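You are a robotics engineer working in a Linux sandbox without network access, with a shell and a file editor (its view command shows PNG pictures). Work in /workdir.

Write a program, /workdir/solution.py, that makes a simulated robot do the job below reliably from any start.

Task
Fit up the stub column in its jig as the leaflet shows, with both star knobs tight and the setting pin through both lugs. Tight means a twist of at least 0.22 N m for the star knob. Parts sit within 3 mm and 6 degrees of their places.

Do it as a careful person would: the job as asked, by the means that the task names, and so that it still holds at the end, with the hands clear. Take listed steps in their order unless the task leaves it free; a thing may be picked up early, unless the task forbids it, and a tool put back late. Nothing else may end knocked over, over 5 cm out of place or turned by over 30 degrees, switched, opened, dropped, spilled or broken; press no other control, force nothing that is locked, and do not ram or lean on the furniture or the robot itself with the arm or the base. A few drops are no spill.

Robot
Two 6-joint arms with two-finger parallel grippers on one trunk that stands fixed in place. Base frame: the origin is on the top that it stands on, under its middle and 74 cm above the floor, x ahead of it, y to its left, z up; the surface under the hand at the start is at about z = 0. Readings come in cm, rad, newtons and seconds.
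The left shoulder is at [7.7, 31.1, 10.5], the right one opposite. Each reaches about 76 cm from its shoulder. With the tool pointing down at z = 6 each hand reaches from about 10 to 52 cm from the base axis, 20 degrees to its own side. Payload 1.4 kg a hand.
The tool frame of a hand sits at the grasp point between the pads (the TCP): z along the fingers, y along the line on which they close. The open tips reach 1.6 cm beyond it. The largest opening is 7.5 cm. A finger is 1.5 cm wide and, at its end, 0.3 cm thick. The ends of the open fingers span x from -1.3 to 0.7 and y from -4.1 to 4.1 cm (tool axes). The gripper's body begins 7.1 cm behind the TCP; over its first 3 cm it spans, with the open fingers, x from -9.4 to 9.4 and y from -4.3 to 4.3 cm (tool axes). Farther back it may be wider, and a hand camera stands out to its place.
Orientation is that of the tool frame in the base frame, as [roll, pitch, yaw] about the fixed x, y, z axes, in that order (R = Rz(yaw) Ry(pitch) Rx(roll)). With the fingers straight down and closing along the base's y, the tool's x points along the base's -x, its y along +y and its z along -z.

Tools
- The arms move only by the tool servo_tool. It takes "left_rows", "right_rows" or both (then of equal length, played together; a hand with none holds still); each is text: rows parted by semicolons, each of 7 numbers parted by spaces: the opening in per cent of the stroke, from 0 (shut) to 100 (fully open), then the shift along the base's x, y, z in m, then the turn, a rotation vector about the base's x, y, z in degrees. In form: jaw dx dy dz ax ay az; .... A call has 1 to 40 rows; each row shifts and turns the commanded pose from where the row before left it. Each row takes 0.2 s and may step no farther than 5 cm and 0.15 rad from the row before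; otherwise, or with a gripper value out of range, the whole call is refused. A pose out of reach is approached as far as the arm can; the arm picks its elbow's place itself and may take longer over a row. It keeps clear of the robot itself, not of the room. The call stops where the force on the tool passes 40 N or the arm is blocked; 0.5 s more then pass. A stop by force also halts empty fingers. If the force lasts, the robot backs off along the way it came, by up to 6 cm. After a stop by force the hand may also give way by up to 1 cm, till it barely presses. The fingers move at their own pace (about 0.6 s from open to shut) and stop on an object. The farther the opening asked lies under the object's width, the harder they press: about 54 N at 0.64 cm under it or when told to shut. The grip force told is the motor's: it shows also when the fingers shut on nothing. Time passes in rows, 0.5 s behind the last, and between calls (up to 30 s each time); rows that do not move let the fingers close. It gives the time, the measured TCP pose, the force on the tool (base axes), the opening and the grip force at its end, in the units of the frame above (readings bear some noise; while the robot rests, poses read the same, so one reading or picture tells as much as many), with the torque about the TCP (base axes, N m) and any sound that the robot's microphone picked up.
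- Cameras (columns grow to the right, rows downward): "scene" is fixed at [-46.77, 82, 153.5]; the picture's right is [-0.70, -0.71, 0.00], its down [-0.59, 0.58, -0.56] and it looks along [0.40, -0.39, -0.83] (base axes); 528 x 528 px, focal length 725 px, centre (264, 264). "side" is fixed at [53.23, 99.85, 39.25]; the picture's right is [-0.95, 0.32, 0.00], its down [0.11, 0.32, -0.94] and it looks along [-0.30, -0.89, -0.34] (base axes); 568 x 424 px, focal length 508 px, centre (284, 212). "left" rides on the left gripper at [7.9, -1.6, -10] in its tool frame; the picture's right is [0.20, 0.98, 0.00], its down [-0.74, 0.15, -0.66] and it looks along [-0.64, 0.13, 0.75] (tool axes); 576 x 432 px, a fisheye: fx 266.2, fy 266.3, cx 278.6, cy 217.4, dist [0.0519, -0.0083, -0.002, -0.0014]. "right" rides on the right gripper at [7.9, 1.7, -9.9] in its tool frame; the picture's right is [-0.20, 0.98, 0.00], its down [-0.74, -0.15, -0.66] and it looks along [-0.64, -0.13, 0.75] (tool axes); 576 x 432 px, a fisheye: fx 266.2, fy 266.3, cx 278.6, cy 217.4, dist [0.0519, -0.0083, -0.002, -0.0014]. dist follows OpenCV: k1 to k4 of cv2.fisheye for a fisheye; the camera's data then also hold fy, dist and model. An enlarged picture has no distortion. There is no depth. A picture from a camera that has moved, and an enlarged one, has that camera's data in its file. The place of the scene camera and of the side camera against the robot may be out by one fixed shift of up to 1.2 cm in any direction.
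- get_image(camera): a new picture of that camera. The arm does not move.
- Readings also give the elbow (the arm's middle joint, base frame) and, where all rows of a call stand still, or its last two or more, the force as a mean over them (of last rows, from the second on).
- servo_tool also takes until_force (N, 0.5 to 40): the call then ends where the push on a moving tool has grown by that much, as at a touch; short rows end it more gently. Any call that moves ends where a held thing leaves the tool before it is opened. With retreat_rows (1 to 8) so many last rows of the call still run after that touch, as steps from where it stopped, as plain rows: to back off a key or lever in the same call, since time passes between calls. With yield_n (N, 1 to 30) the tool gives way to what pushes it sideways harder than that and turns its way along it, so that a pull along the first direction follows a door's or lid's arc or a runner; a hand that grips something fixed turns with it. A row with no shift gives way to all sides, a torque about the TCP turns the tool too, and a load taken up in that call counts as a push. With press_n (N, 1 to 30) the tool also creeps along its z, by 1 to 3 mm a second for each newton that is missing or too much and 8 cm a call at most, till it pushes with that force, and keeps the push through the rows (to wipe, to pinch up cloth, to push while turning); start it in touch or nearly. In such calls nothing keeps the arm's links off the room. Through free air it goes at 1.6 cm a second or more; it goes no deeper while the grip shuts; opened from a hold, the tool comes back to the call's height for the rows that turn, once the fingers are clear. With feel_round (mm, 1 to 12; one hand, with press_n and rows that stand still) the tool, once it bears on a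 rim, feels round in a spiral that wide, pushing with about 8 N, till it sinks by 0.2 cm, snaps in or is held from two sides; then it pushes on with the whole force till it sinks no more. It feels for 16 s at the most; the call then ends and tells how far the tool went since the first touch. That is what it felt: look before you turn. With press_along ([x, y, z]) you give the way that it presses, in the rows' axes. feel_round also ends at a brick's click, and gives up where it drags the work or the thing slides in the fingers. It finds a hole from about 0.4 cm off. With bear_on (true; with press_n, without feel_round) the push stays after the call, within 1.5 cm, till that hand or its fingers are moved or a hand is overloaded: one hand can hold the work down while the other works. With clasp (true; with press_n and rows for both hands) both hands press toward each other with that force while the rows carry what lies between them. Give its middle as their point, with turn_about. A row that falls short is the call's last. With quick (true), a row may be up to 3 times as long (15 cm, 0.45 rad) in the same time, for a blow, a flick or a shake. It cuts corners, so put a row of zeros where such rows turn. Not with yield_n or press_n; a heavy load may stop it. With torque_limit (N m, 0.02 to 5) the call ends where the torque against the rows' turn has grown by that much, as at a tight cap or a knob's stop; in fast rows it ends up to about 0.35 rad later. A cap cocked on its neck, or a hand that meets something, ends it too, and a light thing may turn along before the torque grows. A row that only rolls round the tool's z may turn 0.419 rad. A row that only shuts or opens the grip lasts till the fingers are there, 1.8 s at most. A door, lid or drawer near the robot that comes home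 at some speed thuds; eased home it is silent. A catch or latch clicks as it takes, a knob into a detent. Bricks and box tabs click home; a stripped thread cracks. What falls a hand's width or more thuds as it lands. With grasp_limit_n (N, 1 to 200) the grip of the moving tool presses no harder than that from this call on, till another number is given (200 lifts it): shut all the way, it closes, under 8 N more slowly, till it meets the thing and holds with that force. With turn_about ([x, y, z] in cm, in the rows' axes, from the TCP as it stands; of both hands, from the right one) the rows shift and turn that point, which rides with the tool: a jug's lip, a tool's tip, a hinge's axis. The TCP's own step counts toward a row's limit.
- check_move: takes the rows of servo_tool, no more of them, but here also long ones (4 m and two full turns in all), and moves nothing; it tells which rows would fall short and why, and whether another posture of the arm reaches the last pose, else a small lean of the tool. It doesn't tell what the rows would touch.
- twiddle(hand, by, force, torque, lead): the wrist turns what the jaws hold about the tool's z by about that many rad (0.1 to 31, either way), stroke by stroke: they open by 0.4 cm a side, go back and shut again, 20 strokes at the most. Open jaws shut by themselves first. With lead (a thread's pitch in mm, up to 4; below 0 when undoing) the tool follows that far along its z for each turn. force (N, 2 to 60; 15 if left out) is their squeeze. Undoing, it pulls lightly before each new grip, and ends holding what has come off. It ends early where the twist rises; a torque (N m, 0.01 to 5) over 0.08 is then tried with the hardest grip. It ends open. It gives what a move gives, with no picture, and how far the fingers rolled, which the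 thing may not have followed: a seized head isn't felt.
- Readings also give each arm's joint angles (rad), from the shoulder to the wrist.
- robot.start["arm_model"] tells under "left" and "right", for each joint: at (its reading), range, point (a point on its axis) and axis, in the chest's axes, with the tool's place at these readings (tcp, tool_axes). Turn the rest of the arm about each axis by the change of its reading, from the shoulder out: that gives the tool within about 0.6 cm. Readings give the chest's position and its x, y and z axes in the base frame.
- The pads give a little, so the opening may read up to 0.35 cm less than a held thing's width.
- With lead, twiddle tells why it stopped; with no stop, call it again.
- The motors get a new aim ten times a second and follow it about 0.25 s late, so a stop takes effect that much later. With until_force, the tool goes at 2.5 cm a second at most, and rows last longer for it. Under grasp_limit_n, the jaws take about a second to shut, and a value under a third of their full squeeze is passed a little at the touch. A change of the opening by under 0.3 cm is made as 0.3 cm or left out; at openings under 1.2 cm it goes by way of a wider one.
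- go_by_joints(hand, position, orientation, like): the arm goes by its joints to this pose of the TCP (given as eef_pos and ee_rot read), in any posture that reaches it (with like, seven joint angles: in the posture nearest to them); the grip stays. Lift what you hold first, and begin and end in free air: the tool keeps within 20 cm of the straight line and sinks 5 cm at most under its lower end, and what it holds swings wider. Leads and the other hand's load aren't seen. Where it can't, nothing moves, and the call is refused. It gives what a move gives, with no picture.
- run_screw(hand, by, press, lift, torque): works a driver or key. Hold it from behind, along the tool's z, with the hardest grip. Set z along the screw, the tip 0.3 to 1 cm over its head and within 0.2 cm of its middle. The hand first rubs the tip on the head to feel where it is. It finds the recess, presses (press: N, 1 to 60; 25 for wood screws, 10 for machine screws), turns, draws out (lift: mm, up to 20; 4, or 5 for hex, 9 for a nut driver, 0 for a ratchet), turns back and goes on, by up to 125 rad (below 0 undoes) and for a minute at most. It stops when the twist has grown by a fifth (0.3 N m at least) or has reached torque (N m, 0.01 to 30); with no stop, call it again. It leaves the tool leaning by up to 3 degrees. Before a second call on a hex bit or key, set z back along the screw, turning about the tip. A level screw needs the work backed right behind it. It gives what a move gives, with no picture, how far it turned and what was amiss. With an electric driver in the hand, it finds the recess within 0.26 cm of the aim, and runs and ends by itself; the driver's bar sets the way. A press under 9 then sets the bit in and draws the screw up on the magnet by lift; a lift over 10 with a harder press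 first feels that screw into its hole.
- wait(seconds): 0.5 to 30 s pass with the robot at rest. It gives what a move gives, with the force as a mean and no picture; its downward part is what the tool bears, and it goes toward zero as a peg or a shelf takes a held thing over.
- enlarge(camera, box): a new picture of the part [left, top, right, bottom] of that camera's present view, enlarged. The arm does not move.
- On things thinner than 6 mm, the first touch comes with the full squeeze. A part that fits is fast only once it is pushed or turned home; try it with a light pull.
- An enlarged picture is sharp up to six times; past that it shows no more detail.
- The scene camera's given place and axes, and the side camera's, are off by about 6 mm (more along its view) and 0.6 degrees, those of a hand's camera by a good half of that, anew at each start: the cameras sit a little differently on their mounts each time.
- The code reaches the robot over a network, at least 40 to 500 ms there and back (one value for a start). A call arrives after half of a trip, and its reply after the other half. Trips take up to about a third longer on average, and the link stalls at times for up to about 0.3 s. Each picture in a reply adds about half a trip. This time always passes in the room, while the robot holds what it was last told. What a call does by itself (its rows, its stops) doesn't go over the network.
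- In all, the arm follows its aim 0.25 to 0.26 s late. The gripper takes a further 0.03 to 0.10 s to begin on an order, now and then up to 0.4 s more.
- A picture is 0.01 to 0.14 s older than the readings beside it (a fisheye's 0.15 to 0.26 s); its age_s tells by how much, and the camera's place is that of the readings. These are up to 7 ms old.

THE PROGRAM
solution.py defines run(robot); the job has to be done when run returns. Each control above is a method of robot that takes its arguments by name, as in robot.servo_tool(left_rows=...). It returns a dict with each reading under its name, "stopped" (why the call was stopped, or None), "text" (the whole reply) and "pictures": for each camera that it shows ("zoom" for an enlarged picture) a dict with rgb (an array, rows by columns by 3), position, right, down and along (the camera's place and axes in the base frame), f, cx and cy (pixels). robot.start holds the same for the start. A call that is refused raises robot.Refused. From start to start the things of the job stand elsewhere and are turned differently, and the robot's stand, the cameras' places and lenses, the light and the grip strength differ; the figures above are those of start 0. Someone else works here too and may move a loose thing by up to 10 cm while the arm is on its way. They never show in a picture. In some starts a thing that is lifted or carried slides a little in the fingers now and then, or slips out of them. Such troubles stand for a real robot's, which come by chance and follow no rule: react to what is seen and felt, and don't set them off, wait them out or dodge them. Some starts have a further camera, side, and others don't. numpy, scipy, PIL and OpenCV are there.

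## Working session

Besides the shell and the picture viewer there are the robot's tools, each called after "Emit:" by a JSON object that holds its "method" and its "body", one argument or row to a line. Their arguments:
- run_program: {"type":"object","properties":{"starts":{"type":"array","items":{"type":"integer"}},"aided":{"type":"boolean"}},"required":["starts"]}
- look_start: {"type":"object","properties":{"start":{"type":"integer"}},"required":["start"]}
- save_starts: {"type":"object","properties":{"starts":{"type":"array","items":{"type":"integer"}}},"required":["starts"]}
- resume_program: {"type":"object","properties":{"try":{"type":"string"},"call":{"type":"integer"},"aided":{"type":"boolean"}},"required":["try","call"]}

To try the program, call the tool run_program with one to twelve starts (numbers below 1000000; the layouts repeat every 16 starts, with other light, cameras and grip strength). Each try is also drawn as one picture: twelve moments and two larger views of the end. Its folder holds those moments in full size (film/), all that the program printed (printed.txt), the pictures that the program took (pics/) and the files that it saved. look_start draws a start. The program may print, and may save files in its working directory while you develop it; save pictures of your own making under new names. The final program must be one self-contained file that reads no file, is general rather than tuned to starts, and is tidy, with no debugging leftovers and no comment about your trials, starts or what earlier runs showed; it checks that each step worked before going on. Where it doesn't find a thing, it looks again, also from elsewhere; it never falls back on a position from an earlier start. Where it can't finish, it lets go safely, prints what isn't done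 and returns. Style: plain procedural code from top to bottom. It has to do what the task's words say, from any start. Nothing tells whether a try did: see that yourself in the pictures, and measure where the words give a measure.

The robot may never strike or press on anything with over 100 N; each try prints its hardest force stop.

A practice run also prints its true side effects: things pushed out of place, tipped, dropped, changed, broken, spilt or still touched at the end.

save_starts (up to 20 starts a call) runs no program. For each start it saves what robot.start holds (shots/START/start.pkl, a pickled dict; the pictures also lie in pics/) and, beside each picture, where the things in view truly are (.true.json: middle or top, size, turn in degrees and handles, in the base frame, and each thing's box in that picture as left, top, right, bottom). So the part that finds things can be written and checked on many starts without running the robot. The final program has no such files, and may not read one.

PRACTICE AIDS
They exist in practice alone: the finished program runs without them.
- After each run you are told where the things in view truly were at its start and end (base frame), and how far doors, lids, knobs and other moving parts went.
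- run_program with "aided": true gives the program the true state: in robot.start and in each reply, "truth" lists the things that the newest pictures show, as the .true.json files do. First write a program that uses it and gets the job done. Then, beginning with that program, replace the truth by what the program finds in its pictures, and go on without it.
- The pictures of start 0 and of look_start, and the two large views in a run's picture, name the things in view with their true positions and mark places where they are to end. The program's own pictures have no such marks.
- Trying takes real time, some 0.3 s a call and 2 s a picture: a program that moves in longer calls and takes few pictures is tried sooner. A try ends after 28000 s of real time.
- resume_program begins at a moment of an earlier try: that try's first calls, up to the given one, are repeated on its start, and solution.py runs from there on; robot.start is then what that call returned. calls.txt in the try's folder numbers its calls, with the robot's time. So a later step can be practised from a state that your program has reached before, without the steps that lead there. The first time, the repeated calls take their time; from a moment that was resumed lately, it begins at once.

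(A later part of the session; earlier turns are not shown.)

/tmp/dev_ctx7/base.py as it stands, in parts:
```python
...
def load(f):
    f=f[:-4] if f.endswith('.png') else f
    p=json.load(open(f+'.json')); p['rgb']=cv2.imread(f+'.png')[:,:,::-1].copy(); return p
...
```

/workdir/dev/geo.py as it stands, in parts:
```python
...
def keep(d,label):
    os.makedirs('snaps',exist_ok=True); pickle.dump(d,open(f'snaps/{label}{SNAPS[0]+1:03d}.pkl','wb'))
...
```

Emit:
{"method": "run_program", "body": {
  "starts": [215]
}}

```text
start 215: the program ran to its end; ended at 137 s after 507 calls; force stops 0; side effects: none; picture: runs/037_start215/film.png
truly, at the start (base frame, cm): sole plate middle [33.1, 31.1, 2.3], turned -70.0 degrees; slotted head plate middle [45.3, 35.5, 2.3], turned -70.0 degrees; square post middle [51.0, 49.8, 5.3], turned -132.0 degrees; stiffener gusset middle [19.3, -18.9, 4.7], turned -165.0 degrees; stiffener gusset middle [20.6, -23.7, 4.7], turned -165.0 degrees; stiffener gusset middle [21.9, -28.5, 4.7], turned -165.0 degrees; stiffener gusset middle [23.2, -33.4, 4.7], turned -165.0 degrees; fork lug middle [27.5, -16.7, 3.9], turned -165.0 degrees; fork lug middle [28.8, -21.5, 3.9], turned -165.0 degrees; setting pin middle [30.9, -29.2, 3.4], turned -75.0 degrees; clamp strap middle [21.2, 50.4, 0.5], turned -145.0 degrees; clamp strap middle [14.4, 35.0, 0.5], turned -77.0 degrees; star knob middle [43.8, 8.0, 1.2], turned 17.0 degrees; star knob middle [15.2, -5.4, 1.2], turned -131.0 degrees; plate rest middle [38.0, 32.9, 1.0], turned -70.0 degrees; gusset holder middle [25.3, -25.0, 1.6], turned -75.0 degrees
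truly, at the end (base frame, cm): sole plate middle [33.1, 31.1, 2.3], turned -70.0 degrees; slotted head plate middle [45.3, 35.5, 2.3], turned -70.0 degrees; square post middle [51.0, 49.8, 5.3], turned -132.0 degrees; stiffener gusset middle [19.3, -18.9, 4.7], turned -165.0 degrees; stiffener gusset middle [20.6, -23.7, 4.7], turned -165.0 degrees; stiffener gusset middle [21.9, -28.5, 4.7], turned -165.0 degrees; stiffener gusset middle [23.2, -33.4, 4.7], turned -165.0 degrees; fork lug middle [27.5, -16.7, 3.9], turned -165.0 degrees; fork lug middle [28.8, -21.5, 3.9], turned -165.0 degrees; setting pin middle [30.9, -29.2, 3.4], turned -75.0 degrees; clamp strap middle [21.2, 50.4, 0.5], turned -145.0 degrees; clamp strap middle [14.4, 35.0, 0.5], turned -77.0 degrees; star knob middle [43.8, 8.0, 1.2], turned 17.0 degrees; star knob middle [15.2, -5.4, 1.2], turned -131.0 degrees; plate rest middle [38.0, 32.9, 1.0], turned -70.0 degrees; gusset holder middle [25.3, -25.0, 1.6], turned -75.0 degrees
```

```bash
cd /workdir; python - <<'EOF'
import pickle,glob,re,collections
o=pickle.load(open(sorted(glob.glob('runs/*/keep.pkl'))[-1],'rb'))
c=collections.Counter(re.sub(r'-?[\d.]+','N',t)[:330] for q,t in o)
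for t,n in c.most_common(5): print(n,repr(t))
print(repr([t for q,t in o if 'short' in t][3][:500]))
EOF
```

```text
207 'every row is in reach'
18 "left hand would fall short: row N (row N: the arm would meet the robot's body; short by N cm and N rad; no clear posture reaches the last pose from here; it does with the tool turned by [N, N, N] rad about the base axes)"
17 "left hand would fall short: row N, N (row N: the arm would meet the robot's body; short by N cm and N rad; no clear posture reaches the last pose from here; it does with the tool turned by [N, N, N] rad about the base axes)"
16 "left hand would fall short: row N, N, N (row N: the arm would meet the robot's body; short by N cm and N rad; no clear posture reaches the last pose from here; it does with the tool turned by [N, N, N] rad about the base axes)"
16 "left hand would fall short: row N, N, N, N, N, N, N, N (row N: the arm would meet the robot's body; short by N cm and N rad; no clear posture reaches the last pose from here)"
"left hand would fall short: row 25, 26, 27, 28, 29, 30, 31 (row 25: the arm would meet the robot's body; short by 0.4 cm and 0.0 rad; no clear posture reaches the last pose from here)"
```

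```bash
cd /workdir; ls; ls dev; wc -l dev/*.py
```

```text
dev
final.py
pics
runs
shots
solution.py
start0
A
D
G
L
S
__pycache__
arm.py
base.py
build.py
c_fit.py
c_model.py
dbg.py
devtools.py
drawb.py
drawl.py
drops.py
find.py
full.py
geo.py
handle.py
head.txt
kin.py
m.py
m_fing.py
m_fing2.py
m_hold.py
m_jig.py
m_more.py
m_rest.py
m_sole.py
meas.py
parts.py
plan.py
rp.py
see.py
sub.py
t1.py
t2.py
t3.py
t4.py
t5.py
t6.py
track.py
why.py
   299 dev/arm.py
    55 dev/base.py
    28 dev/build.py
    21 dev/c_fit.py
    31 dev/c_model.py
     8 dev/dbg.py
    32 dev/devtools.py
    17 dev/drawb.py
    16 dev/drawl.py
    38 dev/drops.py
   214 dev/find.py
    13 dev/full.py
   214 dev/geo.py
   978 dev/handle.py
    66 dev/kin.py
    11 dev/m.py
    52 dev/m_fing.py
    71 dev/m_fing2.py
    30 dev/m_hold.py
    29 dev/m_jig.py
    42 dev/m_more.py
    18 dev/m_rest.py
    19 dev/m_sole.py
    87 dev/meas.py
   118 dev/parts.py
   308 dev/plan.py
    17 dev/rp.py
    97 dev/see.py
     2 dev/sub.py
    17 dev/t1.py
    20 dev/t2.py
    15 dev/t3.py
    39 dev/t4.py
     7 dev/t5.py
    15 dev/t6.py
   217 dev/track.py
    26 dev/why.py
  3287 total
```

```bash
cd /workdir; cat dev/plan.py
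```

```text
from find import *

# ---------------------------------------------------------------- choosing hands and grips

def sine(degrees):
    return np.sin(np.radians(degrees))


def toe(lean):
    """How far the lowest corner of a leaning finger lies under the middle of its end."""
    return max(0.5 * sine(lean), -0.76 * sine(lean))


def grip(kind, end, heading, lean, width, spare, cost, lying=np.eye(4), roll=0):
    """A way to hold a thing that stands, or lies at the given pose: the middle of the fingers' ends, and the hand's slant.
    Its exits are the moves, along the fingers or straight up, that take the fingers clear of the thing."""
    tool, exits = inverse(lying) @ aimed(end, heading, lean) @ flat(0, 0, -1.6, roll), []
    fingers = hand_balls('left', 0)[:, :3] * (1, 0, 1)
    for way in [(0, 0, -1)] + [(lying @ tool)[2, :3]] * (lean != 0):
        shifts = np.outer(np.arange(1.5, 9, 0.25), way)
        points = apply(tool, fingers + shifts[:, None])
        gaps = np.min([gaps_to(frame, half, points).min(1) for frame, half in BLOCKS[kind]], 0)
        exits.append(pose(shifts[np.argmax(gaps > 1.1)]))
    if abs(lean) < 15:
        exits.append(exits[-1] @ shift(z=1.6) @ turn('y', -9) @ shift(z=-1.6))
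    return {'tool': tool, 'lean': lean, 'upright': lying[2, 2] > 0.9, 'exits': exits,
            'width': width, 'opening': min(width + 2 * spare, STROKE), 'cost': cost, 'slack': 0.0}


GRIPS = {
    'sole': [grip('sole', (-0.3 + 0.5 * sine(a), side * 4.525, 0.23 + toe(a)), 0, a, 3.95, 0.8, a / 8) for a in (0, 10, 20, 30) for side in BOTH],
    'head': [grip('head', (-0.4 + 1.2 * sine(a), 0, -0.45 + toe(a)), 0, a, 5.6, 0.7, a / 30) for a in (0, 12, 24, 36, 45)]
    + [grip('head', (-0.4 + 0.5 * sine(a), 0, 0.23 + toe(a)), 0, a, 5.6, 0.7, 5 + a / 8) for a in (-15, 0, 15, 30)],
    'strap': [grip('strap', (-0.4 + sine(a), 0, 0.28 + toe(a)), 0, a, 2.4, 0.7, abs(a) / 30) for a in (-30, -15, 0, 12, 24, 34, 42)]
    + [grip('strap', (x, 0, 0.22 + toe(a)), 0, a, 2.4, 0.7, 4) for x, a in ((-2.2, 46), (1, -36))]
    + [grip('strap', (0, -0.4 + 0.5 * sine(a), 0.28 + toe(a)), 90, a, 7.0, 0.3, 6 + abs(a) / 30) for a in (-36, -18, 0, 20, 40)],
    'knob': [grip('knob', (0.9 * sine(a), 0, 0.5), 0, a, 3.3, 0.95, abs(a) / 30) for a in (-28, -14, 0, 12, 24, 36, 44)],
    'post': [grip('post', apply(turn('z', h), (x, 0, z)), h, a, 5.0, 1.0, abs(a - 15) / 30 + (a > 60)) for h in (0, 90) for x, z, a in
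             ((-0.6, 6.8, 0), (0, 6.8, 15), (0.6, 6.8, 30), (1.1, 6.8, 45), (1.3, 7.0, 60), (0.6, 7.8, 70))],
    'gusset': [grip('gusset', (-0.85, 0, 2.7), 180, a, 0.6, 0.6, abs(a - 45) / 15) for a in (38, 45, 54)]
    + [grip('gusset', (-0.9, 0, 2.7), 180, a, 0.6, 0.6, 0.5 + abs(a) / 30) for a in (-24, -12, 0, 12, 24)]
    + [grip('gusset', (-0.6, 0, 3.2), 0, a, 0.6, 0.6, 1 + abs(a) / 15) for a in (-20, -10, 0)]
    + [grip('gusset', (x, 0, z), 0, a, 0.6, 0.6, 2 + a / 10) for x, z, a in ((0.1, 2.6, 7), (0.6, 1.8, 11))],
    'lug': [grip('lug', (-0.5 + 1.8 * sine(a), 0, 1.6 + 0.6 * sine(a)), 0, a, 0.6, 0.5, abs(a) / 45) for a in (-15, 0, 15, 30, 45)]
    + [grip('lug', (0, 0, 3.0), 0, a, 0.6, 0.5, a / 30) for a in (52, 58)],
    'pin': [grip('pin', (x, 0, -0.55), 0, a, 1.2, 0.5, abs(a - 45) / 20) for x, a in ((-3.6, 32), (-3.4, 45), (-3.3, 56))]
    + [grip('pin', (-3.4, 0, -0.55), 180, a, 1.2, 0.5, 1.5) for a in (0, -15, -30)]
    + [grip('pin', (-3.2, 0, toe(a) - 0.37), 0, a, 1.2, 0.5, 6) for a in (30, 42)]
    + [grip('pin', (-3.3, 0, toe(a) - 0.37), 180, a, 1.2, 0.5, 6) for a in (0, -15, -30)]}

# Grips on the post's top from any side, good only to fetch it from afar.
FETCHES = [grip('post', apply(turn('z', h), (x, 0, z)), h, a, 6.0, 0.75, 3 - 3 * x) for h in range(0, 360, 6)
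           for x, z, a in ((0.8, 8.4, 68), (0.6, 9.3, 78), (0, 9.5, 80), (-0.4, 9.5, 80), (-1, 9.5, 77))]

# The poses in which a thing can come to rest on a flat top, and grips that take it up from those that are not upright.
RESTING = {'sole': [np.eye(4)], 'head': [np.eye(4)], 'pin': [shift(z=0.627)],
           'strap': [np.eye(4), shift(0, 0.5, 1.2) @ turn('x', 90)],
           'knob': [np.eye(4), shift(z=2.4) @ turn('x', 180), shift(0, 1.2, 1.76) @ turn('x', 90)],
           'post': [np.eye(4)] + [shift(5, 0, 2.5) @ turn('y', -90) @ turn('z', a) for a in (0, 90)],
           'gusset': [shift(0, 0.88 * a, 0.29) @ turn('x', 90 * a) for a in BOTH]
           + [shift(z=1.9) @ turn('y', -90), shift(z=2.11) @ turn('y', 113.4), shift(z=0.56)],
           'lug': [shift(0, 0.8, 0.29) @ turn('x', 90), shift(z=2.2) @ turn('y', 90), shift(z=4.4) @ turn('y', 180), shift(z=0.56)]}
SLANTS = [(heading, lean) for heading in (0, 180) for lean in (-30, -15, 0, 15, 30, 42)]
RESCUES = {'strap': [grip('strap', (x, 0, 0.7), h, a, 1.0, 0.7, abs(a) / 30, lying=RESTING['strap'][1]) for h, a in SLANTS for x in (-2.6, 2.6)],
           'knob': [grip('knob', (0, 0, 1.7 + toe(a)), h + 30, a, 2.3, 0.7, abs(a) / 30, lying=RESTING['knob'][1]) for h, a in SLANTS]
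           + [grip('knob', (0, 0, 2.2), h, a, 2.4, 0.7, abs(a) / 30, lying=RESTING['knob'][2]) for h, a in SLANTS],
           'post': [grip('post', (1.5, 0, 1.6), h, a, 5.0, 1.0, abs(a) / 30, lying=M) for h, a in SLANTS for M in RESTING['post'][1:]],
           'gusset': [grip('gusset', (-0.05, 0, 0.23 + toe(a)), h + 90, a, 3.7, 0.7, abs(a) / 10, lying=M) for h, a in SLANTS for M in RESTING['gusset'][:2]]
           + [grip('gusset', end, h, a, 0.6, 0.6, abs(a) / 30, lying=M) for h, a in SLANTS
              for end, M in zip([(-0.4, 0, 1.8), (0.4, 0, 1.6)], RESTING['gusset'][2:])],
           'lug': [grip('lug', (0, 0, 0.23 + toe(a)), h + 90, a, 4.4, 0.7, abs(a) / 10, lying=RESTING['lug'][0]) for h, a in SLANTS]
           + [grip('lug', end, h, a, 0.6, 0.6, abs(a) / 30, lying=M) for h, a in SLANTS
              for end, M in zip([(0.3, 0, 2.4), (0, 0, 3.5)], RESTING['lug'][1:])]}

# The turns that leave a thing looking the same.
ALIKE = {kind: [turn('z', a) for a in range(0, 360, step)] for kind, step in
         {'sole': 90, 'head': 180, 'strap': 180, 'knob': 60, 'post': 180, 'gusset': 360, 'lug': 180}.items()}
ALIKE['pin'] = [turn('xz', (roll, a)) for a in (0, 180) for roll in (0, -15, 15, -30, 30, -45, 45, -60, 60)]

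# How high a thing's frame is when it stands on the bench, and how far it is lifted to be clear of its place.
FOOT = {'sole': 0, 'head': 0, 'strap': 0, 'knob': 0, 'post': 0, 'gusset': 0.56, 'lug': 0.56}
LIFT = {'sole': 3.2, 'head': 2.2, 'strap': 3.3, 'knob': 2.6, 'post': 2.4, 'gusset': 2.4, 'lug': 2.0, 'pin': 2.0}

# How far apart along their fingers two hands begin and end when they pass a thing on.
APART = 6.5


def station(parent, at, **marks):
    return {'parent': parent, 'at': at, **marks}


GOALS = {'sole': [station('jig', shift(z=2))],
         'strap': [station('jig', flat(a * 4.5, a * 9, 2.6, 90)) for a in BOTH],
         'knob': [station('jig', shift(a * 4.5, a * 9, 3.6), strokes=(120,)) for a in BOTH],
         'post': [station('sole', turn('z', 90))],
         'gusset': [station('sole', turn('z', a) @ shift(4.5, 0, 0.6)) for a in range(0, 360, 90)],
         'head': [station('post', shift(z=10))],
         'lug': [station('head', shift(0, a * 1.6, 0.6)) for a in BOTH],
         'pin': [station('head', flat(0, 0, 3.2, 90))]}


def where(cell, place):
    return placed(cell['things'], place['parent']) @ place['at']


def lifted(kind, place, M, more=0.0):
    """The pose from which a held thing goes to M at a station: a gusset keeps off the post, the pin comes endwise."""
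    if kind == 'pin' and place['parent'] == 'head':
        return shift(z=0.4 * more) @ M @ shift(-place.get('endwise', 7.6) - 0.5 * more)
    height = (LIFT[kind] if place['parent'] or place.get('perched') else 1.2) + more
    return shift(z=height) @ M @ shift(0.2 * height * (kind == 'gusset' and place['parent'] == 'sole'))


def reach_cost(cell, hand, kind, place, g, way):
    """How awkward it is for an arm to serve a station by a grip, and the joint angles that it passes there."""
    M = where(cell, place) @ way['alike']
    tool = M @ g['tool']
    if way['stroke'] and tool[2, 2] > -0.89:
        return np.inf, None
    strokes = [M @ turn('z', -a) @ g['tool'] for a in np.arange(way['stroke'] + 15, 20, -45)]
    q = [joints_for(cell[hand], passed) for passed in [tool, lifted(kind, place, M) @ g['tool'], tool @ way['exit']] + strokes]
    room = min(leeway(cell[hand], angles) for angles in q) + g['slack'] / 8
    if room < 0.03:
        return np.inf, None
    cost = g['cost'] / 2 + 30 * (1 - way['exit'][2, 2]) + abs(tool[2, 1]) * (3 if place['parent'] == 'holder' else 1)
    cost += 0.12 / room + 0.12 / min(angles[2] - 0.2 for angles in q) ** 2 + 0.4 * abs(q[0][4]) + 0.2 * abs(q[0][5])
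    if way['stroke']:
        cost += abs(g['lean']) / 8 + 3e4 / way['stroke'] ** 2 - 1.5
    return cost, np.vstack([np.linspace(q[0], end, 12)[[1, 6, 11]] for end in q[1:3]] + q[3:])


def crowding_cost(cell, hand, q, g, blocks):
    """Grows as the fingers, or with a wider berth the rest of the arm, come near to other things."""
    balls = np.unique(np.vstack([hand_balls(hand, g['opening']), hand_balls(hand, g['width'])]), axis=0)
    gap, berth = (clearance(cell, hand, q, balls[rows], blocks).min() + g['slack'] for rows in (balls[:, 3] == 0, balls[:, 3] > 0))
    return 0.2 / gap + 1.2 / (berth - 0.3) if gap > 0.05 and berth > 0.5 else np.inf


def ways_at(cell, name, place, holds, alikes=None):
    """The best way in which each hold, a hand and a grip, can serve a station:
    its cost, the thing's like pose, the fingers' exit and, for a knob, the stroke."""
    kind, ways, blocks = kind_of(name), {}, obstacles(cell, without=[name])
    for k, (hand, g) in holds.items():
        tries = [{'alike': alike, 'exit': out, 'stroke': stroke} for alike in alikes or ALIKE[kind]
                 for out in g['exits'] for stroke in place.get('strokes', (0,))]
        least = np.inf
        for cost, q, way in sorted(((*reach_cost(cell, hand, kind, place, g, way), way) for way in tries), key=lambda entry: entry[0])[:16]:
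            if cost + 0.6 < least:
                cost += crowding_cost(cell, hand, q, g, blocks)
                if cost < least:
                    least, ways[k] = cost, dict(way, cost=cost)
    return ways


def cheapest(here, there):
    """The cost of the best single carry between two stations, and its hold."""
    return min(((here[k]['cost'] + there[k]['cost'], k) for k in here if k in there), default=(np.inf, None))


def bare_spots(cell, name, radius, near):
    """Points of the bench with so much room round them for a thing, the handiest first."""
    room = cv2.distanceTransform((cell['bench'] * ~taken(cell, [name])).astype(np.uint8), cv2.DIST_L2, 5) * CELL
    spots = GROUND[::8, 32::8][room[::8, 32::8] > max(radius, {'sole': 10.5, 'head': 6.5}.get(name, 0))]
    reach = np.linalg.norm(spots[:, None] - [(6, 30), (6, -30)], axis=2).min(1)
    start, end = (np.linalg.norm(spots - point, axis=1) for point in (placed(cell['things'], name)[:2, 3], near))
    chosen = []
    for spot in spots[np.argsort(end + 0.3 * start + 2 * np.maximum(22 - reach, 0))]:
        if len(chosen) < 70 and all(np.linalg.norm(spot - before) > 5 for before in chosen):
            chosen.append(spot)
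    return chosen


def bench_stops(cell, name, goal):
    """Stations on the bare bench at which a thing can wait for a new grip."""
    kind = kind_of(name)
    spots = bare_spots(cell, name, 4.8, where(cell, goal)[:2, 3]) if kind in FOOT else []
    return [station(None, flat(*spot, FOOT[kind], yaw)) for spot in spots for yaw in range(0, 360 // len(ALIKE[kind]), 30)]


def holds_of(grips):
    return dict(enumerate(itertools.product(SIDE, grips)))


def present_hold(cell, name):
    """The hand that holds a thing, and the grip as it truly is."""
    thing = cell['things'][name]
    return thing['parent'], dict(thing['grip'], tool=inverse(thing['at']), cost=0, slack=0.2)


def choose(cell, name, goal, stops=None):
    """The first carry of the best way to the goal, straight or, if stops are given, by one of them or by the bare bench
    for a new grip: its cost, hand and grip, the way at the start, the station and the way there."""
    thing, kind = cell['things'][name], kind_of(name)
    holds = holds_of(GRIPS[kind])
    there = ways_at(cell, name, goal, holds)
    if thing['parent'] in SIDE:
        holds[-1], here = present_hold(cell, name), {-1: {'cost': 1}} if thing['grip']['upright'] else {}
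        there |= ways_at(cell, name, goal, {-1: holds[-1]})
    else:
        here = ways_at(cell, name, thing, holds)
    for k, way in (*here.items(), *there.items()):
        way['cost'] += 2.5 * cell['failures'].count((name, holds[k][0], holds[k][1]['lean']))
    direct, key = cheapest(here, there)
    best, place, ways = direct, goal, there
    if best > 9 and here and there and stops is not None:
        for count, stop in enumerate(stops + bench_stops(cell, name, goal)):
            via = ways_at(cell, name, stop, {k: holds[k] for k in here})
            first, first_key = cheapest(here, via)
            if first < best:
                second, _ = cheapest(ways_at(cell, name, stop, {k: holds[k] for k in there if k >= 0}), there)
                cost = first + second + (stop['parent'] is None) * FOOT[kind] * 3
                if cost < best and second < direct - 1:
                    best, key, place, ways = cost, first_key, stop, via
            if best < 9 + count / 8:
                break
    if key is None:
        return {}
    return {'cost': best, 'hand': holds[key][0], 'grip': holds[key][1], 'from': here[key], 'place': place, 'to': ways[key]}


def takings(kind, giver, held):
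    """The ways in which the other hand can close on a thing that is held by a grip: a cost, its grip's number and the like pose."""
    blocks, found = hand_blocks(giver, held['width'], held['tool']) + hand_blocks(giver, held['opening'], held['tool']), []
    for (k, g), alike in itertools.product(enumerate(GRIPS[kind]), ALIKE[kind]):
        tools = np.array([alike @ g['tool'] @ shift(z=-back) for back in (0, 1.5, 3, APART)])
        balls = carried(tools, np.vstack([hand_balls(other(giver), g[key]) for key in ('width', 'opening')]))
        gap = min((gaps_to(frame, half, balls[..., :3]) - 1.3 * balls[..., 3]).min() for frame, half in blocks)
        if gap > 0.15:
            found.append((1.5 / gap, k, alike))
    return sorted(found, key=lambda entry: entry[0])


def choose_rescue(cell, name):
    """The best way to take up a thing, however it lies, so that the other hand can take it over."""
    kind, plans = kind_of(name), []
    if cell['things'][name]['parent'] in SIDE:
        return dict(zip(('hand', 'grip'), present_hold(cell, name)))
    holds = holds_of(GRIPS[kind] + RESCUES.get(kind, []))
    for k, way in ways_at(cell, name, cell['things'][name], holds).items():
        hand, g = holds[k]
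        for cost, _, _ in takings(kind, hand, g)[:1]:
            cost += way['cost'] + 2.5 * cell['failures'].count((name, hand, g['lean']))
            plans.append({'cost': cost, 'hand': hand, 'grip': g, 'from': way})
    return min(plans, key=lambda plan: plan['cost'], default={})


def choose_fetch(cell, name):
    """How a hand best gets hold of the post where it stands out of good reach."""
    holds = holds_of(FETCHES if name == 'post' else [])
    ways = ways_at(cell, name, cell['things'][name], holds, [np.eye(4)])
    plans = [{'cost': way['cost'], 'hand': holds[k][0], 'grip': holds[k][1], 'from': way, 'fetch': True} for k, way in ways.items()]
    return min(plans, key=lambda plan: plan['cost'], default={})


def choose_drag(cell, name):
    """How the shut fingertips best press on a low thing and draw it to where it is easily taken."""
    kind, thing = kind_of(name), cell['things'][name]
    points, blocks = skin(kind, thing['at']), obstacles(cell, without=[name])
    if thing['parent'] or kind == 'sole' or np.ptp(points[:, 2]) > 7:
        return {}
    top = np.r_[apply(thing['at'], middle_of(kind))[:2], points[:, 2].max() + 0.8]
    presses = holds_of([grip(kind, top, heading, lean, 0, 0, lean / 20, lying=thing['at'], roll=roll)
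                        for heading in range(0, 360, 30) for lean in (0, 15, 30, 42) for roll in (0, -80, 80)])
    here, plans = ways_at(cell, name, thing, presses, [np.eye(4)]), []
    presses = {k: presses[k] for k in sorted(here, key=lambda k: here[k]['cost'])[:12]}
    inland = GROUND[cv2.erode(cell['bench'], np.ones((30, 30))) > 0]
    for far, angle in itertools.product((3, 6, 10, 14), range(0, 360, 30)):
        step = apply(turn('z', angle), (far, 0, 0))
        path = points[::3] + np.linspace((0, 0, 0.15), step + (0, 0, 0.15), 2 * far)[:, None]
        if np.abs(inland - (top + step)[:2]).max(1).min() < 1 and all(gaps_to(frame, half, path).min() > 0 for frame, half in blocks):
            halfway, end = (station(None, pose(part * step) @ thing['at']) for part in (0.5, 1))
            takes = sorted(way['cost'] for way in ways_at(cell, name, end, holds_of(GRIPS[kind] + RESCUES.get(kind, []))).values())
            on_the_way = ways_at(cell, name, halfway, presses, [np.eye(4)])
            cost, k = cheapest(here, ways_at(cell, name, end, {k: presses[k] for k in on_the_way}, [np.eye(4)]))
            if k is not None:
                cost += far / 4 + np.minimum(takes + [40] * 3, 40)[:3].mean()
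                plans.append({'cost': cost, 'hand': presses[k][0], 'grip': presses[k][1], 'from': here[k], 'drag': step})
    return min(plans, key=lambda plan: plan['cost'], default={})


def choose_meeting(cell, name, goal):
    """Where two hands best pass a held thing on: the giver's joint angles, and the taker's grip and way."""
    kind, (giver, held) = kind_of(name), present_hold(cell, name)
    taker, rng = other(giver), np.random.default_rng(len(cell['failures']))
    there = ways_at(cell, name, goal, {k: (taker, g) for k, g in enumerate(GRIPS[kind])})
    options = sorted(((cost + there.get(k, {'cost': 8 + GRIPS[kind][k]['cost']})['cost'], GRIPS[kind][k], alike)
                      for cost, k, alike in takings(kind, giver, held)), key=lambda option: option[0])[:8]

    def strain(hand, tool):
        q = [joints_for(cell[hand], tool @ shift(z=-back)) for back in (0, APART)]
        room = min(leeway(cell[hand], angles) for angles in q)
        return (0.5 / room + 0.5 / q[0][2] ** 2, np.array(q)) if room > 0.15 else (np.inf, None)

    choices = []
    for R in Rotation.random(8000, random_state=rng).as_matrix():
        M = pose(rng.uniform((18, -18, 10), (42, 18, 32)), R)
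        first, giving = strain(giver, M @ held['tool'])
        for cost, g, alike in options if first < np.inf else []:
            second, taking = strain(taker, M @ alike @ g['tool'])
            choices += [(cost + first + second + M[2, 3] / 10, giving, taking, g, alike)] * int(second < np.inf)
    blocks = obstacles(cell)
    for cost, giving, taking, g, alike in sorted(choices, key=lambda choice: choice[0]):
        giver_arm = arm_blocks(cell, giver, giving[0])
        if (clearance(cell, giver, giving, load_balls(cell, giver), blocks).min() > 2.5
                and clearance(cell, taker, taking, hand_balls(taker, g['opening']), blocks + giver_arm[:3]).min() > 2.5):
            note('MEET', giver, cost, len(choices), g['lean'], giving[0], taking[0])
            return giving[0], g, {'alike': alike, 'exit': shift(z=-APART)}
    raise Trouble(f'the {name} cannot be passed to the other hand')
```

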